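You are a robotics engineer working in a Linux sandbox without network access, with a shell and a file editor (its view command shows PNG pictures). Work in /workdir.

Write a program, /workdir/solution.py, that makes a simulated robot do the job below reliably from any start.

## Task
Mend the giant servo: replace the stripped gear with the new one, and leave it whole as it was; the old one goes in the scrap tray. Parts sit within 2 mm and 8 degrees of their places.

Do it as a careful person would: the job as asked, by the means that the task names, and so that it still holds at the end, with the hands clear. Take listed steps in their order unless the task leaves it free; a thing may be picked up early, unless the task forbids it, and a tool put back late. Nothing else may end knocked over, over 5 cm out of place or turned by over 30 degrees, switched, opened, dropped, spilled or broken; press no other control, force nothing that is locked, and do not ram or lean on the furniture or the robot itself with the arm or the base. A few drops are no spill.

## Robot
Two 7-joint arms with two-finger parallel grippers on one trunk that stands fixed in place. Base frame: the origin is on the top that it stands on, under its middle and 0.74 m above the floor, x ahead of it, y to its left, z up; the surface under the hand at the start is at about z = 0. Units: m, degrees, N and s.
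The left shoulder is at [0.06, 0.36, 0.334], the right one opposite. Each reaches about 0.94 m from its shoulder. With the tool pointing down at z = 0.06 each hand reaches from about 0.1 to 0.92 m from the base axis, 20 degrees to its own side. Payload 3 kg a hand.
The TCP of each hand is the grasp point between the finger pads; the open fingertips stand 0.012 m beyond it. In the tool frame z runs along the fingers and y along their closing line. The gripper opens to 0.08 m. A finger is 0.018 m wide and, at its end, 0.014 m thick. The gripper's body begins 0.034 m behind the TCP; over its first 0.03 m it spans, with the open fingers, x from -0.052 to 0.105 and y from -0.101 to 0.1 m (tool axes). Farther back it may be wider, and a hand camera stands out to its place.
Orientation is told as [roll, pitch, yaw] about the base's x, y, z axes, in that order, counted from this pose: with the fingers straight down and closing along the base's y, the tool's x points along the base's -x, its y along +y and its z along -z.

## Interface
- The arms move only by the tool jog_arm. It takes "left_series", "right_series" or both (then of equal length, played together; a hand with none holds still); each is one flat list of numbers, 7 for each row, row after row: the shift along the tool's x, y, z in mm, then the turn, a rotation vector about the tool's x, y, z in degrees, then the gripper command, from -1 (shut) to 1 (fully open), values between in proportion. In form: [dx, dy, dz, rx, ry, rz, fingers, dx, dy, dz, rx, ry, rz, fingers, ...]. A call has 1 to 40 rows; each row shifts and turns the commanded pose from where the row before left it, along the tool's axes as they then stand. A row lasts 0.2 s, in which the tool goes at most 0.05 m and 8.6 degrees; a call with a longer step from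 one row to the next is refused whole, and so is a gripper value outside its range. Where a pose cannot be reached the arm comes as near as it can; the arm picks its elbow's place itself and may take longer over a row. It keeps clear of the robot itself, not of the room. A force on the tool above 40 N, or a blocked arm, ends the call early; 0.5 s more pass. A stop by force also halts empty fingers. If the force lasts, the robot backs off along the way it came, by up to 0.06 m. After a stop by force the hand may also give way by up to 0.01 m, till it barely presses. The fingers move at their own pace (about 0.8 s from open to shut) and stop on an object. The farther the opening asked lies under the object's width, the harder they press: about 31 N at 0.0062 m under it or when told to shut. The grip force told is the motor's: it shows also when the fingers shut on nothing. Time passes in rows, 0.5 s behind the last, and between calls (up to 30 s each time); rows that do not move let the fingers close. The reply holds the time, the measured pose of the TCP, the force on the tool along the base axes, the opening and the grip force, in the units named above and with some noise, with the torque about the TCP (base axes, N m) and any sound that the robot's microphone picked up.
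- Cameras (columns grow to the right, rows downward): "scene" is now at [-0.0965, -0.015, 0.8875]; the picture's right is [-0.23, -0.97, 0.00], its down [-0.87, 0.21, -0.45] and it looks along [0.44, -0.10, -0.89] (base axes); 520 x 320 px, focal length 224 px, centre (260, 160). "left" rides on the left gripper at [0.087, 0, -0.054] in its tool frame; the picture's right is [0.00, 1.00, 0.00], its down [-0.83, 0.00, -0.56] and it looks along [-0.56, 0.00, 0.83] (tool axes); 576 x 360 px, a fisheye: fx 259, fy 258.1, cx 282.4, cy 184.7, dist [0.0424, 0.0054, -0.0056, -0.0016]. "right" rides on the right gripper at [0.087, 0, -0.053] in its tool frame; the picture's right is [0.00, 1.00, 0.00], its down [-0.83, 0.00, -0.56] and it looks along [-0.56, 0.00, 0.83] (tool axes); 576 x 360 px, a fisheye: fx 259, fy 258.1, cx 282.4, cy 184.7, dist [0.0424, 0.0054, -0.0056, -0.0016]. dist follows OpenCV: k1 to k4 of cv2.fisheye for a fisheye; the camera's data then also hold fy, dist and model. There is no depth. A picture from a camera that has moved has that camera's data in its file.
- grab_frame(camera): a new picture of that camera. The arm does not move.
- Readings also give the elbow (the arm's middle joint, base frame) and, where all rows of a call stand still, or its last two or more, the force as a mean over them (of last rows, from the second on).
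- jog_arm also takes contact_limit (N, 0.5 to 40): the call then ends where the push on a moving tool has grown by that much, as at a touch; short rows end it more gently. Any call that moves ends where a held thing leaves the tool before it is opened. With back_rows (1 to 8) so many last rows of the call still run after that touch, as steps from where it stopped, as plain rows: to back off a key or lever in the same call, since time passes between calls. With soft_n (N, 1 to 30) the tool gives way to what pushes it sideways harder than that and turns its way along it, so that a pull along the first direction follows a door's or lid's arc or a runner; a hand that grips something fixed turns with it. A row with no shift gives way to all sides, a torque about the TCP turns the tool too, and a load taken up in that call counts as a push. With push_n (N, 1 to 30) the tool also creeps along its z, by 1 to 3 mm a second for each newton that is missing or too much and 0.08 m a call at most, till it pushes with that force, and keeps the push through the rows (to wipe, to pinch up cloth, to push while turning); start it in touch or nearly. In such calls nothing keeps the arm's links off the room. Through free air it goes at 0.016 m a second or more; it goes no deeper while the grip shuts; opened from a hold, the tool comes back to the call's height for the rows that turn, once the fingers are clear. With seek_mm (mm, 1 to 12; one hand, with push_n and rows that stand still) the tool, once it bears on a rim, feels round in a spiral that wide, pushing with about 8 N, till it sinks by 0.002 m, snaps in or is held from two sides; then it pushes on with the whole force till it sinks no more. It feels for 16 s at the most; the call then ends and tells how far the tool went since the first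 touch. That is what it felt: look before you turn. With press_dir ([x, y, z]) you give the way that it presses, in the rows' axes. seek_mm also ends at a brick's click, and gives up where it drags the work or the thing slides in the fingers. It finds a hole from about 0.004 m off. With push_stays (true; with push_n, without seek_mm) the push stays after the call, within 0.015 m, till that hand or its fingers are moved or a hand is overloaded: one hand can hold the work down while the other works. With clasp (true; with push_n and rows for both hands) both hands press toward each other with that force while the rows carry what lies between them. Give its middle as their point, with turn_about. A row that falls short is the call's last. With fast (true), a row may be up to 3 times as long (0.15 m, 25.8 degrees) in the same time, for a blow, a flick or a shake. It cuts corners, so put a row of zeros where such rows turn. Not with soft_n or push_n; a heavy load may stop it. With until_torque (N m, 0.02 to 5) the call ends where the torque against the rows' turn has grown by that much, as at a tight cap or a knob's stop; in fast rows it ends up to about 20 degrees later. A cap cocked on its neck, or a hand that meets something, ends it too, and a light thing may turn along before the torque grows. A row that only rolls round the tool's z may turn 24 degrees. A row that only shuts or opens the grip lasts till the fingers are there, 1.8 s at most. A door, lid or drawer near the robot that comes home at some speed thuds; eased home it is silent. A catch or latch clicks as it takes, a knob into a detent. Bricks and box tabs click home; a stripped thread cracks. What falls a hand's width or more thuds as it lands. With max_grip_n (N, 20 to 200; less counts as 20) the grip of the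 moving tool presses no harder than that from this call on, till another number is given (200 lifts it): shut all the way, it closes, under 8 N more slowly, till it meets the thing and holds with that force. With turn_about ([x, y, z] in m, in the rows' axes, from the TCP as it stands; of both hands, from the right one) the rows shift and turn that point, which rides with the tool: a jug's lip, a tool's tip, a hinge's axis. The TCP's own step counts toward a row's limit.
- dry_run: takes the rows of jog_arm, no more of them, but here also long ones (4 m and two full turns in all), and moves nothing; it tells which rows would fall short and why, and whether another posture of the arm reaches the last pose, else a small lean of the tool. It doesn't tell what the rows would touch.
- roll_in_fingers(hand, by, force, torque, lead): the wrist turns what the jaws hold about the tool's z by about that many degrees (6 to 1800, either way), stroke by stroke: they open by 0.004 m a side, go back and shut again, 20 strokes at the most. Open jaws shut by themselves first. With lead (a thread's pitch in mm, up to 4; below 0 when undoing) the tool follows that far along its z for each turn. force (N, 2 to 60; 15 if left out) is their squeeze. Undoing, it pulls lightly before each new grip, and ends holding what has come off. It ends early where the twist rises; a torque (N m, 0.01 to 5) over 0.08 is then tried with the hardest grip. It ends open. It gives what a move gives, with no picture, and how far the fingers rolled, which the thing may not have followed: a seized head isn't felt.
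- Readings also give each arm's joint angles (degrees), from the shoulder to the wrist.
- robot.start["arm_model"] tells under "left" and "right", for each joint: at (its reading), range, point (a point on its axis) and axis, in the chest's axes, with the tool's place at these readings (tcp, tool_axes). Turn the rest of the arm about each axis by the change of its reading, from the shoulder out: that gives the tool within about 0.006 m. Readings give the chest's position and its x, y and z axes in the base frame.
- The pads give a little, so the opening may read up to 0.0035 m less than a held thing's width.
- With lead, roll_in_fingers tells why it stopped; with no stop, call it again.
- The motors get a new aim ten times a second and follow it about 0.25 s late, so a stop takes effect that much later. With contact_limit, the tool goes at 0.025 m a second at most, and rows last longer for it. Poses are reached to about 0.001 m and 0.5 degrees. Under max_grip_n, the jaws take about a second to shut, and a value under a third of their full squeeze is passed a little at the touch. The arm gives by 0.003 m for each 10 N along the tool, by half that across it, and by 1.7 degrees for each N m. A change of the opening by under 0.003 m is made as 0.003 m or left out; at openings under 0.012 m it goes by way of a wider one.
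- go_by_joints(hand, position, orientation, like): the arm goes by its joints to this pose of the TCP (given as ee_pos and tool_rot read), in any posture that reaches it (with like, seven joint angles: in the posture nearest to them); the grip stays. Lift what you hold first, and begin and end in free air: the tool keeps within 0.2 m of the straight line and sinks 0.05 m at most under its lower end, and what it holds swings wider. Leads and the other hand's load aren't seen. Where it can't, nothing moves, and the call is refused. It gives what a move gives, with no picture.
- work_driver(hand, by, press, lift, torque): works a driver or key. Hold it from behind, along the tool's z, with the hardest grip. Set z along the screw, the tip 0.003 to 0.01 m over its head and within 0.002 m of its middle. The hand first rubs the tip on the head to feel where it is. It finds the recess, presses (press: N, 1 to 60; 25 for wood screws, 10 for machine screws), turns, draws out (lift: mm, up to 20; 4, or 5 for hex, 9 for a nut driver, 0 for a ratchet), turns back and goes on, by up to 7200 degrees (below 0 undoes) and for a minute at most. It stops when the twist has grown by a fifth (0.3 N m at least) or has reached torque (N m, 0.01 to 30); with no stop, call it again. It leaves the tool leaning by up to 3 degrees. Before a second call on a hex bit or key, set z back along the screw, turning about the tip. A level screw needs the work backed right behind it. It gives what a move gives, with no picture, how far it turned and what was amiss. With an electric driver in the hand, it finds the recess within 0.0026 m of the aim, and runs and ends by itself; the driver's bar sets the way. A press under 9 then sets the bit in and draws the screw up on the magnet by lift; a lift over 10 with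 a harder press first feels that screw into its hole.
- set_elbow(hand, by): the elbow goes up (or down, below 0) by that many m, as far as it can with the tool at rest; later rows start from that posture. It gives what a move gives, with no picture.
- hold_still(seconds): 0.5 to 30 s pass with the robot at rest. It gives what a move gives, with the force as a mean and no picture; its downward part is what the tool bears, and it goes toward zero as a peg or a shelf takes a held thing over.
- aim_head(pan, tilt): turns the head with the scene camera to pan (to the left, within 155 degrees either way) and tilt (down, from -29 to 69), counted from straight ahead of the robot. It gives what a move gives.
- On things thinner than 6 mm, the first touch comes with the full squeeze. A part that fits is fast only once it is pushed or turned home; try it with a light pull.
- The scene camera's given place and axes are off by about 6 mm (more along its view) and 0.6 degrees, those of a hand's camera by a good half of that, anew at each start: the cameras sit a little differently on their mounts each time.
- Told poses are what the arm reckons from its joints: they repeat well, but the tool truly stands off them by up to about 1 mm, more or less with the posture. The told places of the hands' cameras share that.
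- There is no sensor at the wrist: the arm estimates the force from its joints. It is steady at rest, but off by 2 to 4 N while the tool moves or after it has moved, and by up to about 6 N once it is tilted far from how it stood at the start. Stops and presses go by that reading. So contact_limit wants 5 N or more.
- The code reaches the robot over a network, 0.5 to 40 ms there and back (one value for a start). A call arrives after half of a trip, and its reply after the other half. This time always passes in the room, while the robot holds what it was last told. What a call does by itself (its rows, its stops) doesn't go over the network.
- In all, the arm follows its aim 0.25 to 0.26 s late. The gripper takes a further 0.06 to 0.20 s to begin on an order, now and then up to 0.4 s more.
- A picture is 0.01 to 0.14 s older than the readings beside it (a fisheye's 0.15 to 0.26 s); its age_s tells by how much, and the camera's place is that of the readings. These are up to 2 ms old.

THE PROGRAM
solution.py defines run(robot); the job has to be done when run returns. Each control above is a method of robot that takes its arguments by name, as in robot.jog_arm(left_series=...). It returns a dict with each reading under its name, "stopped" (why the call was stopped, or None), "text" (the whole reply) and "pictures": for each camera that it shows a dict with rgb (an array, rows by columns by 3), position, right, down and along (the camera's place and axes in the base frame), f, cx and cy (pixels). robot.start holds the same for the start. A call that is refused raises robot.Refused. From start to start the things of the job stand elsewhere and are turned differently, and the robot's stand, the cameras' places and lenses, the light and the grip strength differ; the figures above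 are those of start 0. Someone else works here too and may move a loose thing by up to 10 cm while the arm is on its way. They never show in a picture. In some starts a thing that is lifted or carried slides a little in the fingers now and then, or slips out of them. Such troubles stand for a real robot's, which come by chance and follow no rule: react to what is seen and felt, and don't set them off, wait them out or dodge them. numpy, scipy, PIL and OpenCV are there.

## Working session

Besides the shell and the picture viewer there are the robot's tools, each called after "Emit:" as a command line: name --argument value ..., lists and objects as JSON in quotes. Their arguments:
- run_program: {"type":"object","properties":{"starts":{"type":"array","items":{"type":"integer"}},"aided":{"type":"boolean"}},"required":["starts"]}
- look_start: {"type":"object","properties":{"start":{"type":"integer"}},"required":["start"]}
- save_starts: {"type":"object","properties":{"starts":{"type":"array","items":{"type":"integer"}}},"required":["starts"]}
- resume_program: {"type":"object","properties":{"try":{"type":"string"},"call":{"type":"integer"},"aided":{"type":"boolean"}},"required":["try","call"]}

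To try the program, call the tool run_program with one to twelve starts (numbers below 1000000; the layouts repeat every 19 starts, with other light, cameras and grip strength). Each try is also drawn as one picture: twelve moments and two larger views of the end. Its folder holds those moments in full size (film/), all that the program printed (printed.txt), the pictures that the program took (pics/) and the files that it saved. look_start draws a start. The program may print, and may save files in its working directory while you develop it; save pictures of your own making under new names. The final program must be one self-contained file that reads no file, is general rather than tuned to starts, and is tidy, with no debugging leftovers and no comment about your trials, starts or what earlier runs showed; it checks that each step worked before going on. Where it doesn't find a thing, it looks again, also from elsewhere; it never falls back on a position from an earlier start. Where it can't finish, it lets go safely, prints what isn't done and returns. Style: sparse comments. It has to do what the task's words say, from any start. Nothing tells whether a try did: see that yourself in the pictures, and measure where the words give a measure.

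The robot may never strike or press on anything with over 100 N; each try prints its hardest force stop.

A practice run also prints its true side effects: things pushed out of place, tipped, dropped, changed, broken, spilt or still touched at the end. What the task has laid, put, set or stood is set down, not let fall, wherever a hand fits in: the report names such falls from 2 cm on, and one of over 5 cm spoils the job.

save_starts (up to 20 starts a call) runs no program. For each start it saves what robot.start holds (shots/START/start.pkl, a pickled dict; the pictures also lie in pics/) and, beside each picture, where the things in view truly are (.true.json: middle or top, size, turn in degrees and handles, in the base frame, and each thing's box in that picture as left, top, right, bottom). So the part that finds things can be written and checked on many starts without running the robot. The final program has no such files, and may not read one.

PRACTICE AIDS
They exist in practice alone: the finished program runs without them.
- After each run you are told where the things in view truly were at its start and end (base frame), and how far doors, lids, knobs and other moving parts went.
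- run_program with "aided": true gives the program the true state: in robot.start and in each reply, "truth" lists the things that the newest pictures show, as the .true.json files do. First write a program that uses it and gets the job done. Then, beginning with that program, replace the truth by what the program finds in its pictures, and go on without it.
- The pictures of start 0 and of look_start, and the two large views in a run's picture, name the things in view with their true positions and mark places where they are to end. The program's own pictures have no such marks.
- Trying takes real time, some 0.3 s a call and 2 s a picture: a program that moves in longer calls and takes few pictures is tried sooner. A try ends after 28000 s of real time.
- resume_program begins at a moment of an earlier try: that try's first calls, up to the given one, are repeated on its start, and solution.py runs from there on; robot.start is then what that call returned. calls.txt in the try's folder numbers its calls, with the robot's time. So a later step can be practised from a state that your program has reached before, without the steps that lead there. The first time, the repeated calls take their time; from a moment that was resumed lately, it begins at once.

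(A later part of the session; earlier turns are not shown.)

```bash
cd /workdir; cat dev/a_vision.py
```

```text
"""Mends the giant servo.

Lengths are in mm and angles in degrees. A pose is (x, y, z, yaw, pitch, roll) in the base frame.
"""
from contextlib import suppress

import cv2
import numpy as np
from scipy.optimize import least_squares, minimize
from scipy.spatial.transform import Rotation

MAT = 15.0
PIN_GAP = 18.9
PLATE, TRAY, BOARD = (65, 40), (34, 44), (120, 330)
UP = np.array([0.0, 0.0, 1.0])


def pose_at(x, y, z, yaw=0.0, pitch=0.0, roll=0.0):
    return np.array([x, y, z, yaw, pitch, roll], float)


def turning(pose):
    return Rotation.from_euler("xyz", pose[:2:-1], degrees=True).as_matrix()


def place(pose, points):
    return np.asarray(points, float) @ turning(pose).T + pose[:3]


def unplace(pose, points):
    return (np.asarray(points, float) - pose[:3]) @ turning(pose)


def shifted(pose, along=0.0, across=0.0, z=None, turn=0.0, lean=0.0):
    """A pose moved over the table in the axes of its own yaw."""
    x, y, own = place(pose_at(*pose[:4]), [along, across, 0.0])
    return pose_at(x, y, own if z is None else z, pose[3] + turn, lean)


def tilt(pose):
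    return np.degrees(np.arccos(np.clip(turning(pose)[2, 2], -1, 1)))


def within(pose, half, points):
    return (np.abs(unplace(pose, points)[..., :2]) < half).all(-1)


def apart(a, b):
    return np.linalg.norm(a[..., :2] - b[:2], axis=-1)


def bearing(way):
    return np.degrees(np.arctan2(way[1], way[0]))


def wrapped(angle):
    return (angle + 180) % 360 - 180


def grid(half_x, half_y, step, z=0.0):
    nx, ny = round(half_x / step), round(half_y / step)
    x, y = np.meshgrid(np.arange(-nx, nx + 1) * step, np.arange(-ny, ny + 1) * step)
    return np.stack([x, y, np.full(x.shape, float(z))], -1)


class View:
    """A picture with its camera; mount corrects the camera's told place and axes."""

    def __init__(self, picture, mount=np.zeros(6)):
        self.rgb = np.asarray(picture["rgb"], np.float32)
        u, _, vt = np.linalg.svd(np.array([picture[k] for k in ("right", "down", "along")]).T)
        self.told = 1000 * np.array(picture["position"]), u @ vt
        self.focal = np.array([picture["f"], picture.get("fy", picture["f"])])
        self.centre = np.array([picture["cx"], picture["cy"]])
        self.bend = picture["dist"] if picture.get("model") == "fisheye" else None
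        self.remount(mount)

    def remount(self, mount):
        eye, axes = self.told
        self.eye = eye + axes @ mount[:3]
        self.axes = axes @ Rotation.from_rotvec(mount[3:], degrees=True).as_matrix()

    def project(self, points):
        q = (points - self.eye) @ self.axes
        if self.bend is None:
            return self.centre + self.focal * q[..., :2] / np.maximum(q[..., 2:], 1.0)
        r = np.linalg.norm(q[..., :2], axis=-1, keepdims=True) + 1e-9
        a = np.minimum(np.arctan2(r, q[..., 2:]), 1.6)
        a = a * np.polyval([*self.bend[::-1], 1.0], a * a)
        return self.centre + self.focal * q[..., :2] * a / r

    def pixels(self, uv, image=None):
        uv = uv.astype(np.float32)
        image = self.rgb if image is None else image
        return cv2.remap(image, uv[..., 0], uv[..., 1], cv2.INTER_CUBIC)

    def at(self, points, image=None):
        return self.pixels(self.project(points), image)

    def balanced(self, board):
        """The picture, scaled so that the board is of a standard grey."""
        uv = self.project(place(board, grid(*BOARD, 10)))
        shown = (np.abs(uv / self.centre - [1, 0.7]) < [0.9, 0.7]).all(-1)
        return self.rgb * 90 / (np.median(self.pixels(uv)[shown], 0) + 1) if shown.any() else self.rgb


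def ramp(value, low, high):
    return np.clip((value - low) / (high - low), 0, 1)


def contrast(a, b):
    return (a - b) / (np.abs(a + b) + 12)


def red(c):
    r, g, b = np.moveaxis(c, -1, 0)
    return ramp(contrast(r, g + np.maximum(g - b, 0)), 0.1, 0.28)


def blue(c):
    r, g, b = np.moveaxis(c, -1, 0)
    glare = ramp(b, 235, 250) * ramp(g - r, 5, 25)
    return np.maximum(ramp(contrast(b, r), 0.1, 0.3), glare)


def yellow(c):
    r, g, b = np.moveaxis(c, -1, 0)
    glare = ramp(g, 190, 220) * ramp(contrast(g, b), 0.07, 0.14)
    return np.maximum(ramp(contrast(g, b), 0.2, 0.32), glare) * ramp(contrast(r, g), 0.35, 0.25)


def brown(c):
    r, g, b = np.moveaxis(c, -1, 0)
    return (ramp(contrast(r, g), 0.05, 0.1) * ramp(contrast(r, g), 0.28, 0.22)
            * ramp(contrast(g, b), 0.28, 0.2) * ramp(g, 115, 95))


def grey(c):
    return ramp(contrast(c.max(-1), c.min(-1)), 0.18, 0.11)


def white(c):
    return grey(c) * ramp(c.mean(-1), 110, 135)


def steel(c):
    return grey(c) - 0.6 * white(c)


def disc_mean(image, radius):
    n = int(np.ceil(radius))
    kernel = (np.linalg.norm(grid(n, n, 1), axis=-1) <= radius).astype(np.float32)
    return cv2.filter2D(image.astype(np.float32), -1, kernel / kernel.sum())


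def peak(score):
    return np.unravel_index(np.argmax(score), score.shape)


def spot_servo(view):
    """Rough pose of the shut servo: a red disc on a blue block, amid the dark mat."""
    points = grid(300, 500, 2, 105) + [350, 0, 0]
    rgb = view.at(points)
    is_red, is_blue = red(rgb), blue(rgb)
    score = disc_mean(is_red, 7) * (1 - ramp(disc_mean(is_red, 25), 0.15, 0.3))
    score *= ramp(disc_mean(is_blue, 28), 0, 0.08)
    best = peak(score / (disc_mean(rgb.mean(2), 45) + 20) ** 2)
    if score[best] < 0.2:
        return None
    reach = np.linalg.norm(points - points[best], axis=-1)
    wheel = np.average(points, (0, 1), is_red * (reach < 24))
    cover = np.average(points, (0, 1), is_blue * (reach < 65) * reach)
    return shifted(pose_at(*wheel[:2], 0, bearing(cover - wheel)), PIN_GAP)


def drum(radius, low, high, along=0.0):
    """Outline of an upright cylinder as seen from an eye: points and their directions."""
    a = np.linspace(0, 2 * np.pi, 60, endpoint=False)
    out = np.stack([np.cos(a), np.sin(a), 0 * a], 1)

    def outline(eye):
        points = out * radius + [along, 0, high]
        points[np.sum((eye - points) * out, 1) > 0, 2] = low
        return points, np.cross(UP, out)

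    return outline


def block(half_x, half_y, low, high):
    corners = np.array([[1, -1], [1, 1], [-1, 1], [-1, -1]]) * [half_x, half_y]
    normals = np.array([[1, 0], [0, 1], [-1, 0], [0, -1]])

    def outline(eye):
        levels = np.where(np.sum((eye[:2] - corners) * normals, 1) > 0, low, high)
        loop = np.array([[*corners[(i + k) % 4], levels[i]] for i in range(4) for k in (0, 1)])
        points, ways = [], []
        for a, b in zip(loop, np.roll(loop, -1, 0)):
            length = np.linalg.norm(b - a)
            for s in np.arange(2, length - 1.9, 2.5):
                points.append(a + (b - a) * s / length)
                ways.append((b - a) / length)
        return np.array(points), np.array(ways)

    return outline


def find_edges(view, points, ways, colour, reach):
    """Where the colour really ends near each outline point: pixel, normal and trust."""
    uv = view.project(points)
    way = view.project(points + 0.1 * ways) - uv
    way /= np.linalg.norm(way, axis=1, keepdims=True) + 1e-12
    normal = way[:, ::-1] * [-1, 1]
    steps = np.arange(-reach - 2.5, reach + 2.6, 0.5)
    line = uv[:, None] + steps[:, None] * normal[:, None]
    profile = sum(view.pixels(line + k * way[:, None]) for k in (-1, 0, 1)) / 3
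    slope = np.linalg.norm(profile[:, 2:] - profile[:, :-2], axis=2)[:, 3:-3]
    light = (profile[:, 8:] + profile[:, :-8]).mean(2) / 2
    tint = colour(profile)
    merit = ramp(slope / (light + 20), 0, 0.25) ** 0.5 * ramp(tint[:, :-8] - tint[:, 8:], 0, 1)
    crest = (slope[:, 1:-1] >= slope[:, :-2]) & (slope[:, 1:-1] > slope[:, 2:])
    steps = steps[5:-5]
    merit = merit[:, 1:-1] * crest * np.exp(-0.8 * (steps / reach) ** 2)
    i, k = np.arange(len(uv)), merit.argmax(1)
    a, b, c = slope[i, k], slope[i, k + 1], slope[i, k + 2]
    offset = steps[k] + 0.25 * np.clip((a - c) / np.minimum(a - 2 * b + c, -1e-6), -1, 1)
    inside = np.all((uv > 4) & (uv < np.array(view.rgb.shape[1::-1]) - 5), 1)
    return uv + offset[:, None] * normal, normal, ramp(merit[i, k], 0.05, 0.4) * inside


def fit_outlines(views, shapes, pose, reaches, calibrate=False):
    """Fits x, y, yaw (and the camera's mount); also gives the share of the outline met."""
    prior = np.array([50, 50, 20, 3, 3, 5, 0.5, 0.5, 0.5][: 9 if calibrate else 3])
    x = np.zeros(len(prior))

    def moved(x):
        if calibrate:
            for view in views:
                view.remount(x[3:])
        return pose + pose_at(x[0], x[1], 0, x[2])

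    def misses(x):
        now = moved(x)
        return np.concatenate([np.sum((view.project(place(now, own)) - uv) * normal, 1)
                               for view, own, uv, normal, _ in found])

    for reach in reaches:
        now, found = moved(x), []
        for view in views:
            for outline, colour in shapes:
                own, ways = outline(unplace(now, view.eye))
                edges = find_edges(view, place(now, own), ways @ turning(now).T, colour, reach)
                found.append((view, own, *edges))
        trust = np.concatenate([entry[-1] for entry in found])
        x = least_squares(lambda x: np.r_[misses(x) * trust, 0.5 * x / prior], x,
                          loss="cauchy", f_scale=reach / 6).x
    return moved(x), np.mean((np.abs(misses(x)) < 1.2) & (trust > 0.3)), x[3:]


def find_teeth(view, pose, height, reach):
    """Middle of a gear's ring of 40 teeth near the pose, and how strongly it shows."""
    step, radius = 0.2, 14.2
    ring = grid(radius + 1.5, radius + 1.5, step)
    band = np.exp(-0.5 * ((np.linalg.norm(ring, axis=-1) - radius) / 0.35) ** 2)
    wave = band / band.sum() * np.exp(40j * np.arctan2(ring[..., 1], ring[..., 0]))
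    half = reach + radius + 1.5
    image = np.log(view.at(place(pose, grid(half, half, step, height))).mean(2).clip(0) + 8)
    score = np.hypot(*(cv2.matchTemplate(image, part.astype(np.float32), cv2.TM_CCORR)
                       for part in (wave.real, wave.imag)))
    row, col = peak(score)
    middle = (len(score) - 1) / 2
    return shifted(pose, (col - middle) * step, (row - middle) * step), score.max() / score.mean()


def detail(view):
    grey = np.log(view.rgb.mean(2) + 10)
    return cv2.GaussianBlur(grey, (0, 0), 1.0) - cv2.GaussianBlur(grey, (0, 0), 4.0)


class Landmark:
    """How the servo's plate edges and near bracket look, to follow it once it is open."""

    def __init__(self, view, pose):
        plate = grid(69, 44, 1, 27).reshape(-1, 3)
        rim = ((np.abs(plate[:, 1]) > 35) | (plate[:, 0] < -60)) & (plate[:, 0] < 30)
        bracket = grid(4.5, 12, 0.5, 58).reshape(-1, 3) - [43.5, 0, 0]
        self.points = np.vstack([plate[rim], bracket])[None]
        self.looks = view.at(place(pose, self.points), detail(view))[0]

    def follow(self, view, pose):
        image = detail(view)

        def looks(x):
            return view.at(place(pose + pose_at(x[0], x[1], 0, x[2]), self.points), image)[0]

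        x = max(([dx, dy, turn] for dx in range(-5, 6) for dy in range(-5, 6)
                 for turn in (-3, -1.5, 0, 1.5, 3)), key=lambda x: looks(x) @ self.looks)
        x = np.array(x, float)
        for _ in range(6):
            slopes = np.array([looks(x + d) - looks(x - d) for d in 0.3 * np.eye(3)]).T / 0.6
            x += np.linalg.lstsq(slopes, self.looks - looks(x), rcond=None)[0].clip(-1, 1)
        return pose + pose_at(x[0], x[1], 0, x[2]), np.corrcoef(looks(x), self.looks)[0, 1]


def spot_box(view, near, reach, half, turns, allowed=None):
    """The level rectangle whose four sides all show best: its pose and their strength."""
    step, found = 1.5, []
    nx, ny = (round(h / step) for h in half)
    for turn in turns:
        pose = shifted(near, turn=turn)
        points = place(pose, grid(reach + half[0], reach + half[1], step))
        image = np.log(view.at(points).clip(0) + 15)
        sides = []
        for axis, size in ((0, (2 * nx - 3, 1)), (1, (1, 2 * ny - 3))):
            slope = cv2.blur(np.gradient(image, axis=axis).clip(-0.06, 0.06), size)
            sides.append(cv2.GaussianBlur(np.abs(slope).mean(2) / 0.06, (0, 0), 1.0))
        dy, dx = sides
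        score = (dx[ny:-ny, :-2 * nx] * dx[ny:-ny, 2 * nx:]
                 * dy[:-2 * ny, nx:-nx] * dy[2 * ny:, nx:-nx]) ** 0.25
        middles = points[ny:-ny, nx:-nx]
        if allowed:
            score *= allowed(middles)
        found.append((pose_at(*middles[peak(score)], pose[3]), score.max()))
    return max(found, key=lambda entry: entry[1])


def relief(rgb):
    """How a top view differs from its surroundings."""
    around = cv2.medianBlur(rgb.clip(0, 255).astype(np.uint8), 61)
    return cv2.GaussianBlur(np.log((rgb.clip(0) + 20) / (around + np.float32(20))), (0, 0), 1.0)


def ring(radius, z, along=0.0, step=1.5):
    """Points of a level circle, each followed by the circle's direction there."""
    a = np.linspace(0, 2 * np.pi, int(2 * np.pi * radius / step), endpoint=False)
    out = np.stack([np.cos(a), np.sin(a), 0 * a], 1)
    return np.hstack([out * radius + [along, 0, z], np.cross(UP, out)])


def rod(start, end):
    way = np.subtract(end, start)
    length = np.linalg.norm(way)
    return np.linspace([*start, *way / length], [*end, *way / length], int(length / 1.5) + 2)[1:-1]


class Turned:
    """A stack of cylinders (radius, low, high) with the mouths of its bore (radius, z)."""

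    leanings = [(yaw, pitch, 0) for pitch in range(0, 181, 12)
                for yaw in np.linspace(0, 360, 1 + int(27 * np.sin(np.radians(pitch))), endpoint=False)]

    def __init__(self, drums, mouths):
        self.drums = drums
        self.rims = np.vstack([ring(radius, z) for radius, *ends in drums for z in ends]
                              + [ring(radius, z, step=0.5) for radius, z in mouths])

    def edges(self, eye):
        side = np.cross(UP, eye) / (np.linalg.norm(eye[:2]) + 1e-9)
        return np.vstack([self.rims] + [rod(side * r + low * UP, side * r + high * UP)
                                        for radius, low, high in self.drums for r in (-radius, radius)])

    def inside(self, points):
        r, z = np.hypot(points[..., 0], points[..., 1]), points[..., 2]
        return np.any([(r < radius - 0.1) & (z > low) & (z < high) for radius, low, high in self.drums], 0)


class Shell:
    """A thin box, open below, with a hole in its top."""

    leanings = [(yaw, pitch, roll) for yaw in range(0, 360, 12)
                for pitch, step in ((0, 18), (20, 90), (-20, 90), (89, 360), (-89, 360))
                for roll in range(0, 360, step)]

    def __init__(self, half_x, half_y, high):
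        self.half = np.array([half_x, half_y, high / 2])
        corners = [np.array([x, y, z]) for x in (-half_x, half_x) for y in (-half_y, half_y) for z in (0, high)]
        rods = [rod(a, b) for a in corners for b in corners if np.sum(a != b) == 1 and np.all(a <= b)]
        self.rims = np.vstack(rods + [ring(5, high, -PIN_GAP, 0.4)])

    def edges(self, eye):
        return self.rims

    def inside(self, points):
        depth = self.half - np.abs(points - self.half * UP)
        wall = (depth[..., :2].min(-1) < 2) | (points[..., 2] > 2 * self.half[2] - 2)
        return wall & (depth.min(-1) > 0.1) & (apart(points, np.array([-PIN_GAP, 0])) > 8)


def edge_field(view):
    """The edges of a picture as unit vectors at twice their angle, the stronger the longer."""
    image = cv2.GaussianBlur(np.log(view.rgb + 20), (0, 0), 0.9)
    dy, dx = np.gradient(image, axis=(0, 1))
    field = np.stack([(dy * dy - dx * dx).mean(2), -2 * (dx * dy).mean(2)], -1)
    around = cv2.GaussianBlur(np.linalg.norm(field, axis=2), (0, 0), 1.8)
    return field / (1.5 * around[..., None] + 2e-4)


def seen_edges(view, shape, pose):
    """The points of a shape's edges that the view shows, and the edge field due there."""
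    eye = unplace(pose, view.eye)
    points, ways = np.hsplit(shape.edges(eye), 2)
    ray = (eye - points) / np.linalg.norm(eye - points, axis=1, keepdims=True)
    free = ~shape.inside(points[:, None] + np.arange(0.7, 45, 1.4)[:, None] * ray[:, None]).any(1)
    points, ways = points[free], ways[free]
    way = view.project(place(pose, points + ways)) - view.project(place(pose, points))
    angle = 2 * np.arctan2(way[:, 1], way[:, 0])
    length = np.linalg.norm(np.cross(ways, ray[free]), axis=1, keepdims=True)
    return points, length * np.stack([np.cos(angle), np.sin(angle)], 1)


def match_shape(views, shape, near, reach=20):
    """Merit, pose and share of the edges shown, for the shape's best fit in any leaning."""
    fields = [edge_field(view) for view in views]
    middle = shape.rims[:, 2].max() / 2 * UP
    steps = np.arange(-reach, reach + 1, 1.5)
    places = np.stack(np.meshgrid(steps, steps, steps), -1).reshape(len(steps), -1, 3) + near
    half, span, scans = 80, 60, []
    for view, field in zip(views, fields):
        centre, soft = view.project(near), cv2.GaussianBlur(field, (0, 0), 1.2)
        patch = view.pixels(centre + grid(half + span, half + span, 1)[..., :2], soft)
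        scans.append((view, centre, patch, view.project(places) - centre + span))

    def posed(x):
        return x - pose_at(*turning(x) @ middle)

    def scan(leaning):
        pose, total = posed(np.r_[near, leaning]), 0
        for view, centre, patch, lookup in scans:
            points, due = seen_edges(view, shape, pose)
            uv = np.rint(view.project(place(pose, points)) - centre).astype(int).clip(-half, half)
            size = np.abs(uv).max()
            stamp = np.zeros((2 * size + 1, 2 * size + 1, 2), np.float32)
            np.add.at(stamp, (uv[:, 1] + size, uv[:, 0] + size), due)
            crop = slice(half - size, len(patch) - half + size)
            score = cv2.matchTemplate(patch[crop, crop], stamp, cv2.TM_CCORR)
            total += view.pixels(lookup, score) - 0.15 * np.linalg.norm(due, axis=1).sum()
        return total.max(), np.r_[places[peak(total)], leaning]

    def nudged(x, step):
        turn = Rotation.from_rotvec(3 * step[3:], degrees=True).as_matrix() @ turning(x)
        return np.r_[x[:3] + step[:3], Rotation.from_matrix(turn).as_euler("xyz", degrees=True)[::-1]]

    def shown(x, seen):
        return sum(np.sum(view.at(place(posed(x), points)[None], field)[0] * due)
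                   for view, field, (points, due) in zip(views, fields, seen))

    def refine(x):
        for _ in range(2):
            seen = [seen_edges(view, shape, posed(x)) for view in views]
            simplex = np.vstack([np.zeros(6), 1.5 * np.eye(6)])
            x = nudged(x, minimize(lambda step: -shown(nudged(x, step), seen), np.zeros(6), method="Nelder-Mead",
                                   options=dict(initial_simplex=simplex, xatol=0.1, fatol=1)).x)
        length = sum(np.linalg.norm(due, axis=1).sum() for _, due in seen)
        return shown(x, seen) - 0.25 * length, posed(x), shown(x, seen) / length

    ranked = sorted(map(scan, shape.leanings), key=lambda entry: -entry[0])
    return max((refine(x) for _, x in ranked[:10]), key=lambda entry: entry[0])
```

```bash
cd /workdir; cat dev/b_hand.py
```

```text
class Trouble(Exception):
    """The step did not work; looking again and repeating it may help."""


class Hopeless(Exception):
    """Repeating the step will not help."""


def tool_axes(aim):
    return turning(aim) @ np.diag([-1.0, 1.0, -1.0])


class Hand:
    """One arm. Its camera trails the tool, so yaw is also the way the camera faces."""

    def __init__(self, robot, side):
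        self.robot, self.side = robot, side
        self.shoulder = np.array([60.0, 360.0 if side == "left" else -360.0, 334.0])
        self.rest = pose_at(470, 420, 400) if side == "left" else pose_at(330, 60, 330)
        self.mount = np.zeros(6)
        self.load = np.zeros((0, 3))
        self.opening = 80.0
        self.heard = ""
        self.aim = np.zeros(6)
        self.read(robot.start)
        self.aim = self.at.copy()

    def hull(self):
        """Points on the underside of the fingers, their load, the body and the wrist."""
        gap = min(self.opening or self.width, 80) / 2
        slabs = [grid(9, 7, 3, -12) + [0, side * (gap + 7), 0] for side in (-1, 1)]
        slabs += [grid(9, gap + 26, 9, 10), grid(24, 102, 8, 34), grid(80, 32, 8, 40) - [28, 0, 0],
                  grid(60, 60, 20, 130), grid(60, 60, 20, 250)]
        return np.vstack([slab.reshape(-1, 3) for slab in slabs] + [self.load])

    def easy_yaw(self, aim):
        """The yaw at which the last joint is in the middle of its range."""
        return bearing(aim[:3] - self.shoulder) - 45 * np.sign(self.shoulder[1])

    def cramp(self, aim):
        """How much too near, too far, too twisted or too far bent back the wrist would be."""
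        wrist = place(aim, 210 * UP)
        reach = np.hypot(max(apart(wrist, self.shoulder) - 88, 0), wrist[2] - self.shoulder[2])
        twist = abs(wrapped(aim[3] - self.easy_yaw(aim)))
        back = apart(aim, self.shoulder) - apart(wrist, self.shoulder)
        return max(224 - reach, reach - 670, 0) + max(twist - 140, 0) + max(back - 45, 0)

    def wound(self, aim):
        easy = self.easy_yaw(aim)
        return pose_at(*aim[:3], easy + wrapped(aim[3] - easy), *aim[4:])

    def read(self, reply):
        turn = np.array(reply[self.side + "_tool_rot"][::-1], float)
        turn[0] += 360 * round((self.aim[3] - turn[0]) / 360)
        self.at = np.r_[1000 * np.array(reply[self.side + "_ee_pos"]), turn]
        self.width = 1000 * reply[self.side + "_gripper_width"]
        self.joints = reply[self.side + "_joint angles"]
        self.elbow = 1000 * np.array(reply[self.side + "_elbow"])
        self.force = np.array(reply[self.side + "_wrist_force"])
        self.stopped = reply.get("stopped")
        self.heard += "".join(s for s in reply.get("text", "").split("\n") if "heard" in s)

    def series(self, aims):
        rows = []
        for last, aim in zip([self.aim, *aims], aims):
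            axes = tool_axes(last)
            turn = Rotation.from_matrix(axes.T @ tool_axes(aim)).as_rotvec(degrees=True)
            rows += [*(axes.T @ (aim[:3] - last[:3])), *turn, min(self.opening / 40 - 1, 1)]
        return {self.side + "_series": [float(v) for v in rows]}

    def reaches(self, goal):
        goal = self.wound(goal)
        above = pose_at(*goal[:2], max(goal[2], self.aim[2], 120), *goal[3:])
        aims = [*np.linspace(self.aim, above, 7)[1:], goal]
        return "fall short" not in self.robot.dry_run(**self.series(aims))["text"]

    def choose(self, aims, cost):
        """The cheapest aim that the arm gets to."""
        for aim in sorted(aims, key=cost)[:20]:
            if self.reaches(aim):
                return aim
        raise Trouble("a place is out of reach")

    def jog(self, aims, **options):
        """Plays one row for each aim; False if the call was stopped."""
        for first in range(0, len(aims), 40):
            some = aims[first:first + 40]
            reply = self.robot.jog_arm(**self.series(some), **options)
            self.aim = some[-1].copy()
            self.read(reply)
            if self.stopped:
                if "as much as was asked" in self.stopped:
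                    self.aim[2] = self.at[2]
                else:
                    self.aim = self.at.copy()
                return False
        return True

    def path(self, goals, pace):
        aims, last = [], self.aim
        for goal in goals:
            way = goal - last
            count = int(np.ceil(max(np.linalg.norm(way[:3]) / pace, np.abs(way[3:]).sum() / 8.4)))
            if count:
                aims += [last + way * k / count for k in range(1, count + 1)] + [goal]
            last = goal
        return aims or [last]

    def go(self, *goals, pace=25):
        for goals in (goals, goals[-1:]):
            aims = self.path(goals, pace)
            if not self.jog(aims + aims[-1:]):
                raise Trouble(self.stopped)
            if np.linalg.norm(self.at[:3] - self.aim[:3]) < 4:
                return
            self.aim = self.at.copy()
        raise Trouble("a place is out of reach")

    def settle(self, goal, axes=(1, 1, 1)):
        """Nudges the aim till the reading is at the goal."""
        for _ in range(3):
            miss = (goal[:3] - self.at[:3]) * axes
            if not 0.4 < np.linalg.norm(miss) < 4:
                break
            self.jog([self.aim + pose_at(*miss)])

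    def lower(self, z, limit, pace=2.0):
        """Goes straight down; True if it touches something on the way."""
        goal = pose_at(*self.aim[:2], z, *self.aim[3:])
        return not self.jog(self.path([goal], pace), contact_limit=limit)

    def rise(self, z, pace=8):
        if z > self.aim[2]:
            self.jog(self.path([pose_at(*self.aim[:2], z, *self.aim[3:])], pace))

    def seek(self):
        down = [float(v) for v in -tool_axes(self.aim)[2]]
        self.jog([self.aim] * 2, push_n=8, seek_mm=5, press_dir=down)
        self.aim = self.at.copy()

    def open(self, width):
        """Moves the fingers, from a little higher if they drag on something."""
        self.opening = width
        for _ in range(3):
            if self.jog([self.aim], max_grip_n=60):
                break
            self.rise(self.aim[2] + 1)

    def raise_elbow(self):
        """Keeps the elbow on top of the arm, from where it tends to wander sideways."""
        for _ in range(4):
            side = np.cross(UP, place(self.at, 210 * UP) - self.shoulder)
            if abs((self.elbow - self.shoulder) @ side) < 50 * np.linalg.norm(side):
                break
            self.read(self.robot.set_elbow(hand=self.side, by=0.2))

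    def withdraw(self):
        """Goes up to its resting place and into a plain posture."""
        self.go(pose_at(*self.aim[:2], max(self.aim[2], self.rest[2]), *self.aim[3:]), self.rest, pace=45)
        swing = float(bearing(self.rest[:3] - self.shoulder))
        self.read(self.robot.go_by_joints(hand=self.side, position=list(self.rest[:3] / 1000),
                                          orientation=[0, 0, 0], like=[swing, -10, 0, 130, 0, 65, swing]))
        self.aim = self.at.copy()

    def untangle(self):
        if max(abs(self.joints[2]), abs(self.joints[4]), 4 * abs(self.aim[5])) > 80:
            self.withdraw()

    def look(self):
        picture = self.robot.grab_frame(camera=self.side)["pictures"][self.side]
        return View(picture, self.mount)
```

```bash
cd /workdir; head -c 29000 dev/c_job.py
```

```text
class Part:
    """A part of the servo. Its pose is that of the middle of its underside; None if not known."""

    def __init__(self, name, seat, shape, colour, width, grip, waist, outline=None):
        self.name, self.seat, self.shape, self.colour = name, seat, shape, colour
        self.width, self.grip, self.waist, self.outline = width, grip, waist, outline
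        self.points = shape.rims[::3, :3]
        self.height = self.points[:, 2].max()
        self.round = isinstance(shape, Turned)
        self.seated = True
        self.pose = self.last_seen = self.hold = None
        self.twist = 0.0

    def middle(self, pose):
        return place(pose, self.height / 2 * UP)

    def measure(self, view, pose):
        """Its exact pose near the given one in a close view, and whether it surely shows."""
        if self.outline:
            found, met, _ = fit_outlines([view], [(self.outline, self.colour)], pose, (12, 6, 3, 2))
            sure = met > 0.4
        else:
            found, strength = find_teeth(view, pose, 2 * self.waist, 8)
            met, sure = strength, strength > 9.5
        print("    measure", self.name, found - pose, round(float(met), 2))
        return pose_at(*found[:3], pose[3] if self.round else found[3]), sure


def gear(name, seat, colour):
    shape = Turned([(14.2, 0, 5), (5.8, 5, 10)], [(1.5, 0), (1.5, 10)])
    return Part(name, seat, shape, colour, 26.4, 13.2, 2.5)


SHUT = [(drum(15.85, 107.2, 113.0, -PIN_GAP), red), (block(36.6, 17.15, 69.4, 97.0), blue)]
LEANS = (0, 10, -10, 20, -20, 30)


class Job:
    def __init__(self, robot):
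        self.robot = robot
        self.hand, self.helper = Hand(robot, "right"), Hand(robot, "left")
        self.wheel = Part("wheel", (-PIN_GAP, 101), Turned([(8, 0, 6.2), (15.85, 6.2, 12.5)], [(4.6, 0)]),
                          red, 30.8, 14, 9.3, drum(15.85, 6.2, 12.0))
        self.cover = Part("cover", (0, 69), Shell(36.6, 17.15, 28),
                          blue, 34.6, 18, 14, block(36.6, 17.15, 0.4, 28.0))
        self.output = Part("output gear", (-PIN_GAP, 85), Turned([(14.2, 0, 6), (4.5, 6, 22)], [(1.5, 0)]),
                           steel, 26.4, 13.2, 3)
        self.brass = gear("brass gear", (0, 79), yellow)
        self.old = gear("stripped gear", (PIN_GAP, 74), brown)
        self.new = gear("new gear", (PIN_GAP, 74), white)
        self.new.seated = False
        self.parts = [self.wheel, self.cover, self.output, self.brass, self.old, self.new]
        self.board = self.servo = self.tray = self.landmark = self.first_sight = None
        self.fixtures, self.blocked = [], []

    def seat(self, part):
        return shifted(self.servo, part.seat[0], z=part.seat[1])

    def in_tray(self, part):
        middle = part.middle(part.pose)
        return within(self.tray, np.subtract(TRAY, 3), middle) and middle[2] < 38

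    def ground(self, points, margin, skip=None):
        """Height of what stands at these points, with a slope for all beyond the board."""
        x, y, _ = unplace(self.board, points).T
        height = np.clip(3 * np.maximum(x - BOARD[0] - 10, np.abs(y) - BOARD[1] - 30), 0, 280)
        top = max([91] + [part.seat[1] + part.height for part in self.parts if part.seated])
        blocks = [(self.board, BOARD, MAT), (self.servo, PLATE, 27), (self.servo, (49, 16), 58),
                  (self.servo, (37, 18), top), *self.fixtures]
        for pose, half, top in blocks:
            height = np.maximum(height, top * within(pose, np.add(half, margin), points))
        if self.tray is not None:
            hollow = within(self.tray, np.subtract(TRAY, margin), points)
            height = np.maximum(height, (38 - 19 * hollow) * within(self.tray, np.add(TRAY, margin), points))
        for part in self.parts:
            if part.pose is not None and part is not skip and not part.seated:
                inside = apart(points, part.middle(part.pose)) < (16 if part.round else 40) + margin
                height = np.maximum(height, place(part.pose, part.points)[:, 2].max() * inside)
        return height

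    def awkward(self, hand, aim, margin=4, skip=None):
        """Zero where the hand is within reach and clear of everything."""
        points = place(aim, hand.hull())
        clash = np.clip(self.ground(points, margin, skip) - points[:, 2], 0, 30).sum()
        repeats = sum(apart(aim, old) < 25 and abs(wrapped(aim[3] - old[3])) < 25 for old in self.blocked)
        return clash + 20 * hand.cramp(aim) + 100 * repeats

    def travel(self, hand, goal, pace=25):
        """Goes to the goal, or as near above it as is safe, no higher than it has to."""
        hull = hand.hull()
        room = 22 if len(hand.load) and np.ptp(hand.load, axis=0).max() > 50 else 12

        def floor(aim):
            points = place(aim, hull)
            return aim[2] + room + np.max(self.ground(points, 5) - points[:, 2])

        start, goal = hand.aim.copy(), hand.wound(goal)
        goal[2] = max(goal[2], floor(goal))
        count = int(np.abs(goal - start).max() / 7) + 2
        cruise = max(floor(aim) for aim in np.linspace(start, goal, count))
        corners = [pose_at(*aim[:2], max(aim[2], cruise), *aim[3:]) for aim in (start, goal)]
        hand.go(*corners, goal, pace=pace)
        hand.raise_elbow()

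    def look_from(self, aim):
        """A picture from the aim, or from as near to it as the arm gets."""
        aim, hand = aim.copy(), self.hand
        hand.untangle()
        reach = apart(aim, hand.shoulder)
        aim[:2] += (aim[:2] - hand.shoulder[:2]) * (np.clip(reach, 320, 730) / reach - 1)
        self.travel(hand, aim, 40)
        return hand.look()

    def survey(self, ahead=0, aside=0):
        return self.look_from(shifted(self.board, ahead - 10, aside, z=320))

    def find_servo(self):
        """Finds servo, board and tray, and learns how the hand's camera sits."""
        hand = self.hand
        guess = spot_servo(View(self.robot.start["pictures"]["scene"]))
        for x, y in (330, 0), (330, 200), (380, -200), (450, 0), (330, 100):
            aim = pose_at(x, y, 330) if guess is None else pose_at(guess[0] + 30, guess[1], 330)
            hand.go(pose_at(*hand.aim[:2], max(hand.aim[2], 330), *hand.aim[3:]), aim, pace=45)
            view = hand.look()
            guess = spot_servo(view)
            if guess is None:
                continue
            self.servo, strength = spot_box(view, shifted(guess, z=27), 24, PLATE, range(-36, 37, 3))
            self.servo[2] = 0
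            self.board, _ = spot_box(view, pose_at(*guess[:2], MAT), 150, BOARD, range(-20, 21, 2))
            self.note("rough", guess, self.servo, strength, self.board, _)
            if strength < 0.5:
                guess = None
                continue
            stations = (-120, 25, 145), (0, -20, 145), (120, 25, 145), (0, 0, 200), (0, 30, 145)
            views = [self.look_from(shifted(shifted(self.servo, turn=turn), ahead, z=z))
                     for turn, ahead, z in stations]
            self.servo, met, mount = fit_outlines(views, SHUT, self.servo, (20, 14, 8, 4, 2.5, 2), True)
            self.note("servo", self.servo, met, mount)
            if met > 0.5:
                hand.mount, self.landmark = mount, Landmark(views[-1], self.servo)
                view.remount(mount)
                return self.spot_tray(view)
        raise Hopeless("the servo is not to be found")

    def check_servo(self):
        for _ in range(3):
            view = self.look_from(shifted(self.servo, 30, z=145))
            pose, match = self.landmark.follow(view, self.servo)
            self.note("servo", pose, match)
            if match > 0.55:
                self.servo = pose
                return view
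            plate = shifted(self.servo, z=27)
            self.servo = shifted(spot_box(self.survey(), plate, 120, PLATE, range(-60, 61, 3))[0], z=0)
        raise Hopeless("the servo is not to be found")

    def spot_tray(self, view):
        def allowed(points):
            return within(self.board, BOARD, points) & (apart(points, self.servo) > 75)

        self.tray, _ = spot_box(view, shifted(self.board, z=37), 320, TRAY, range(-90, 90, 10), allowed)

    def check_tray(self):
        for aside in (0, -150, 150):
            view = self.look_from(pose_at(self.tray[0] + 50, self.tray[1], 150))
            self.tray, strength = spot_box(view, self.tray, 24, TRAY, range(-9, 10, 3))
            self.note("tray", self.tray, strength)
            if strength > 0.5:
                return
            self.spot_tray(self.survey(0, aside))
        raise Hopeless("the scrap tray is not to be found")

    def leads(self, part, view):
        """Spots of a survey where something of the part's colour has turned up, best first."""
        points = place(self.board, grid(220, 420, 2, 7))
        rgb = view.at(points, view.balanced(self.board))
        sight = relief(rgb)
        odd = np.abs(sight).max(2)
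        if self.first_sight is None:
            self.first_sight = sight
        elif part is not self.new:
            odd = np.minimum(odd, np.abs(sight - self.first_sight).max(2))
        likely = part.colour(rgb) * ramp(odd, 0.04, 0.2)
        score = disc_mean(likely, 6 if part.round else 10) * (0.6 + 0.4 * within(self.board, BOARD, points))
        score *= 1 - 0.4 * within(self.servo, np.add(PLATE, 15), points)
        if part.last_seen is not None:
            score *= 1 - ramp(apart(points, part.last_seen), 0, 1000)
        for other in self.parts:
            if other.pose is not None and not other.seated:
                score *= 1 - 0.6 * (apart(points, other.middle(other.pose)) < (24 if other.round else 48))
        for _ in range(4):
            spot = points[peak(score)]
            self.note("lead", part.name, spot, score.max())
            if score.max() < 0.15:
                return
            size = 18 if part.round else 45
            yield np.average(points, (0, 1), likely * (apart(points, spot) < size) + 1e-12)
            score *= apart(points, spot) > size + 12

    def examine(self, part, spots):
        """Looks for the part at these spots from three sides; its pose if it is there."""
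        hand, centre = self.hand, np.mean(spots, 0)
        above = shifted(self.board, *np.clip(unplace(self.board, centre)[:2], (-150, -330), (90, 330)))
        views = [self.look_from(pose_at(*above[:2], centre[2] + 100, hand.easy_yaw(above) + turn))
                 for turn in (-120, 0, 120)]
        fits = [match_shape(views, part.shape, spot) for spot in spots]
        for _, pose, share in sorted(fits, key=lambda entry: -entry[0]):
            middle = part.middle(pose)
            inner = (0.7 * place(pose, part.points) + 0.3 * middle)[None]
            tint = np.mean([part.colour(view.at(inner, view.balanced(self.board))) for view in views])
            known = [other.middle(self.seat(other) if other.seated else other.pose)
                     for other in self.parts if other.seated or other.pose is not None]
            self.note("examined", part.name, middle, tilt(pose), share, tint, self.true(part.name))
            if share > 0.45 and tint > 0.35 and all(np.linalg.norm(middle - at) > 4 for at in known):
                return self.rested(part, pose)
        return None

    def rested(self, part, pose):
        """The pose made level, and put down on the board or table, where it nearly is so."""
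        middle, lean = part.middle(pose), tilt(pose)
        if not 10 < lean < 168:
            heading = self.servo[3] if part.round else bearing(turning(pose)[:, 0])
            pose = pose_at(0, 0, 0, heading, 0, 180 * (lean > 90))
            pose[:3] = middle - part.middle(pose)
        gap = place(pose, part.points)[:, 2].min() - MAT * within(self.board, BOARD, middle)
        return pose - pose_at(0, 0, gap * (gap < 2.5))

    def search(self, part):
        """Finds a part anew, wherever and however it lies."""
        for ahead, aside in (0, 0), (60, -200), (60, 200), (-60, 0):
            view = self.survey(ahead, aside)
            for spot in self.leads(part, view):
                line = [spot + (view.eye - spot) * (z - spot[2]) / (view.eye[2] - spot[2]) for z in (57, 87, 112)]
                spots = [spot] + [point for point in line if within(self.servo, (65, 35), point)]
                part.pose = self.examine(part, spots)
                if part.pose is not None:
                    seat = self.seat(part)
                    part.seated = (np.linalg.norm(part.pose[:3] - seat[:3]) < 2.5 and tilt(part.pose) < 1
                                   and (part.round or abs(wrapped(part.pose[3] - seat[3])) < 5))
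                    return
        raise Hopeless("the " + part.name + " is not to be found")

    def grip(self, part, aim, width=None):
        hand, width = self.hand, width or part.width
        hand.opening = width + 15
        self.travel(hand, aim)
        hand.settle(aim, (1, 1, 0))
        hand.lower(aim[2], 10, 3)
        if hand.at[2] > aim[2] + 2.5:
            self.blocked.append(aim)
            raise Trouble("something is in the way of the fingers")
        hand.settle(aim)
        hand.heard = ""
        hand.open(0)
        part.hold = unplace(hand.at, part.pose[:3]) * [1, 0, 1]
        hand.load = unplace(hand.at, place(part.pose, part.points))
        part.pose = None
        self.note("gripped", hand.at, part.hold, hand.width, hand.force)
        self.check_hold(part, width)

    def check_hold(self, part, width=None):
        if abs(self.hand.width - (width or part.width)) > 2.5:
            raise Trouble("the " + part.name + " is not in the fingers")

    def best_grip(self, part, point, yaws, cost=lambda aim: 0):
        """The aim that puts the pads at the point, with the most room and the least lean."""
        self.hand.opening, aims = part.width + 15, []
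        for yaw in yaws:
            for lean in LEANS:
                aim = pose_at(*point, yaw, lean)
                aim[:2] -= (turning(aim) @ [np.clip(lean / 4, -5, 5), 0, -12])[:2]
                aim[2] -= (turning(aim) @ [9 * np.sign(lean), 0, -12])[2] + 12
                aims.append(aim)
        return self.hand.choose(aims, lambda aim: self.awkward(self.hand, aim, skip=part) + cost(aim)
                                + aim[4] ** 2 / 10 + abs(wrapped(aim[3] - self.servo[3])) / 20)

    def take_off(self, part):
        hand = self.hand
        self.check_servo()
        part.pose, part.twist = self.seat(part), 0.0
        self.grip(part, shifted(part.pose, z=part.pose[2] + part.grip))
        if part is self.cover:
            self.unsnap()
        part.seated = False
        hand.rise(hand.aim[2] + 16, 3)
        self.check_hold(part)

    def unsnap(self):
        """Rocks the cover under a pull too light to lift the servo."""
        hand = self.hand
        base = pose_at(*hand.aim[:2], hand.at[2], *hand.aim[3:])
        for k in range(12):
            pull = 2.5 + 0.15 * k
            hand.jog([base + pose_at(0, 0, pull, roll=(0, 2.5, -2.5)[k % 3])])
            self.note("rock", k, hand.at - base, hand.force, hand.heard)
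            if "pop" in hand.heard or k % 3 == 0 and hand.at[2] - base[2] > 0.8 * pull:
                return hand.go(base + pose_at(0, 0, pull))
        hand.go(base)
        raise Trouble("the cover does not come off")

    def fetch(self, part, fresh):
        """Takes a part that lies the right way up, after a close look at it."""
        turns = range(0, 360, 15) if part.round else (0, 180)
        yaws = np.add(turns, self.servo[3] if part.round else part.pose[3])
        aim = self.best_grip(part, place(part.pose, part.grip * UP), yaws,
                             lambda aim: 0 if part.round else abs(wrapped(aim[3] - part.pose[3])) / 4)
        pose, sure = part.measure(self.look_from(shifted(aim, 62, z=part.pose[2] + 50)), part.pose)
        if sure:
            aim, part.pose = aim + pose - part.pose, pose
        elif not fresh:
            raise Trouble("the " + part.name + " is not where it was")
        part.twist = 0.0 if part.round else wrapped(aim[3] - part.pose[3])
        self.grip(part, aim)
        self.hand.rise(aim[2] + 14, 3)
        self.check_hold(part)

    def resting_aim(self, hand, spot, yaw, lean):
        aim = pose_at(*spot[:2], 0, yaw, lean)
        aim[2] = spot[2] - place(aim, hand.hull())[:, 2].min()
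        return aim

    def set_down(self, hand, part, aim):
        """Lowers the part till it rests and lets go; gives the hand's pose at that moment."""
        self.travel(hand, aim)
        holding = hand.width
        touched = hand.lower(aim[2] - 6, 7)
        self.note("down", touched, hand.at - aim, hand.width)
        if min(holding, hand.width) < 3:
            raise Trouble("the " + part.name + " is not in the fingers")
        if hand.at[2] > aim[2] + 8 and not any(apart(aim, old) < 80 for old in self.blocked[-2:]):
            self.blocked.append(aim)
            raise Trouble("something is in the way of the " + part.name)
        hand.load = hand.load[:0]
        hand.open(hand.width + 10)
        part.last_seen = hand.at.copy()
        hand.rise(hand.aim[2] + 25)

    def lay_aside(self, hand, part, lean, turns=(0, 180)):
        """Sets what the hand holds on the nearest free spot of the board."""
        aims = [self.resting_aim(hand, shifted(self.board, ahead, aside), self.servo[3] + turn, lean)
                for ahead in (35, -25) for aside in range(-245, 246, 10) for turn in turns]
        aim = hand.choose(aims, lambda aim: 10 * self.awkward(hand, aim, 14) + apart(aim, hand.aim)
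                          + abs(wrapped(aim[3] - hand.easy_yaw(aim))))
        self.set_down(hand, part, aim)

    def park(self, part, turns=(0, 180)):
        self.lay_aside(self.hand, part, self.hand.aim[4], turns)
        at = part.last_seen
        part.pose = pose_at(*place(at, part.hold)[:2], MAT, at[3] - part.twist)

    def scrap(self, part):
        hand = self.hand
        aims = [self.resting_aim(hand, shifted(self.tray, z=19), self.tray[3] + turn, lean)
                for turn in (0, 180) for lean in LEANS]
        self.set_down(hand, part, hand.choose(aims, lambda aim: 20 * hand.cramp(aim) + abs(aim[4] - hand.aim[4])
                                              + abs(wrapped(aim[3])) / 5))
        self.check_tray()
        part.pose = self.examine(part, [place(self.tray, -12 * UP)])
        if part.pose is None or not self.in_tray(part):
            raise Trouble("the " + part.name + " is not in the tray")

    def fit(self, part):
        """Puts the held part on its seat, feeling for it if need be, and presses snaps home."""
        hand = self.hand
        seat = self.seat(part)
        aim = pose_at(*seat[:4], hand.aim[4])
        aim[:3] -= turning(aim) @ part.hold
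        self.travel(hand, aim)
        hand.settle(aim, (1, 1, 0))
        self.check_hold(part)
        hand.heard = ""
        hand.lower(aim[2] - 3, 8, 2.5)
        for _ in range(3):
            self.note("insert", 0, hand.at - aim, hand.force)
            self.check_hold(part)
            stalled = hand.at[2]
            if stalled < aim[2] + 2.5:
                break
            hand.seek()
            if hand.at[2] > stalled - 1.5:
                break
        if part.outline:
            hand.lower(hand.at[2] - 14, 27, 1)
            self.note("press", hand.at - aim, hand.force, hand.heard)
        self.check_hold(part)
        if not ("snap" in hand.heard if part.outline else hand.at[2] < aim[2] + 4):
            raise Trouble("the " + part.name + " does not go on")
        hand.load = hand.load[:0]
        part.seated, part.last_seen = True, seat
        hand.open(part.width + 12)
        hand.rise(hand.aim[2] + 20)
        view = self.check_servo()
        seat = self.seat(part)
        pose, sure = part.measure(view, seat)
        if apart(pose, seat) > 1.5 or part.outline and not sure:
            raise Trouble("the " + part.name + " is not on its seat")

    def hand_over(self, part):
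        """Turns a part over by passing it to the other hand, which takes it by its top."""
        hand, helper = self.hand, self.helper
        depth, hold = min(12, part.height - 1.5), 11.5 if part.round else 28
        yaws = np.add(range(0, 360, 15) if part.round else (0, 180), part.pose[3])
        aim = self.best_grip(part, place(part.pose, (depth - 12) * UP), yaws, lambda aim: 1e4 * abs(aim[4]))
        self.grip(part, aim)
        hand.rise(aim[2] + 14, 3)
        self.travel(hand, pose_at(450, -120, 400))
        hand.go(pose_at(450, 50, 400, 0, 60, 90))
        self.check_hold(part)
        meeting = pose_at(*hand.at[:3], 0, -30 if part.round else 60, -90) + pose_at(0, hold + 12 - depth, 0)
        helper.opening = part.width + 16
        helper.go(pose_at(450, 300, 400), meeting + pose_at(0, 50, 0), pace=40)
        helper.settle(meeting, (1, 0, 1))
        helper.go(meeting, pace=6)
        helper.settle(meeting)
        helper.open(0)
        self.note("both", hand.at, helper.at, hand.force, helper.force, hand.width, helper.width)
        if abs(helper.width - part.width) < 2.5:
            hand.load, helper.load = hand.load[:0], part.points - hold * UP
            hand.open(part.width + 16)
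        else:
            helper.open(80)
        helper.go(meeting + pose_at(0, 50, 0), pace=10)
        helper.go(pose_at(450, 300, 400))
        hand.go(pose_at(450, -120, 400), pace=40)
        if not len(helper.load):
            raise Trouble("the other hand did not get the " + part.name)
        helper.go(shifted(self.board, 0, 120, z=300))
        self.lay_aside(helper, part, 0)
        helper.withdraw()

    def tip_up(self, part):
        """Takes a part that lies aslant and lets it down as level as the hand can lean."""
        axes = turning(part.pose)
        if part.round:
            side, width = np.cross(UP, axes[:, 2]), part.width
        else:
            side, width = (axes[:, 1], part.width) if abs(axes[2, 1]) < abs(axes[2, 0]) else (axes[:, 0], 73)
        heights = place(part.pose, part.points)[:, 2]
        point = place(part.pose, part.waist * UP)
        point[2] = max(heights.min() + 13.5, heights.max() - 20, point[2] + 5 * part.round)
        up = axes[:, 2] * (1 if tilt(part.pose) < 140 else -1)

        def level_lean(aim):
            ahead, _, high = up @ turning(pose_at(*aim[:4]))
            return aim[4] + np.degrees(np.arctan2(-ahead, high))

        yaw = bearing(side)
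        aim = self.best_grip(part, point, (yaw - 90, yaw + 90),
                             lambda aim: 6 * max(level_lean(aim) - 60, -10 - level_lean(aim), 0))
        self.note("tip", aim, level_lean(aim))
        self.grip(part, aim, width)
        self.hand.rise(aim[2] + 14, 3)
        self.lay_aside(self.hand, part, np.clip(level_lean(aim), -10, 60))

    def let_go(self, hand, part):
        """Frees the fingers, setting down what they still hold."""
        part.last_seen = hand.at.copy()
        for _ in range(3):
            if len(hand.load) and hand.width > 3 and not part.seated:
                hand.rise(hand.aim[2] + 16, 3)
                with suppress(Trouble):
                    self.lay_aside(hand, part, hand.aim[4])
        hand.load = hand.load[:0]
        hand.open(max(hand.width + 10, 45))
        hand.rise(max(hand.aim[2] + 30, 130))

    def recover(self, part):
        if apart(self.helper.aim, self.helper.rest) > 5:
            self.let_go(self.helper, part)
            self.helper.withdraw()
        self.let_go(self.hand, part)
        part.pose, part.seated = None, False

    def bring(self, part, deliver):
        """Picks a part up and delivers it, looking for it anew after each mishap."""
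        for _ in range(10):
            try:
                fresh = part.pose is None and not part.seated
                if fresh:
                    self.search(part)
                    if part is self.old and self.in_tray(part):
                        return
                if part.seated:
                    self.take_off(part)
                elif tilt(part.pose) < 1:
                    self.fetch(part, fresh)
                    if abs(part.twist) > 90:
                        self.park(part, (90, 270))
                        continue
                else:
                    (self.hand_over if tilt(part.pose) > 179 else self.tip_up)(part)
                    continue
                return deliver(part)
            except Trouble as trouble:
                print("Trying again:", trouble)
                self.note("SLIP", part.name, str(trouble), self.hand.at)
                self.recover(part)
        raise Hopeless("the " + part.name + " could not be brought to its place")

    def mend(self):
        self.helper.withdraw()
        self.hand.raise_elbow()
        self.find_servo()
        self.search(self.new)
        self.fixtures.append((self.new.pose.copy(), (6, 6), self.new.pose[2] + 15))
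        self.check_tray()
        for part in self.wheel, self.cover, self.output, self.brass:
            self.bring(part, self.park)
        self.bring(self.old, self.scrap)
        for part in self.new, self.brass, self.output, self.cover, self.wheel:
            self.bring(part, self.fit)


def run(robot):
    job = Job(robot)
    try:
        job.mend()
        print("Done: the servo is whole with the new gear in it, and the stripped gear is in the tray.")
    except (Trouble, Hopeless, robot.Refused) as trouble:
        print("Not done:", trouble)
    with suppress(Trouble, robot.Refused):
        job.hand.rise(300, 25)
```

```bash
cd /workdir; tail -c +29001 dev/c_job.py
```

```text
(no output)
```

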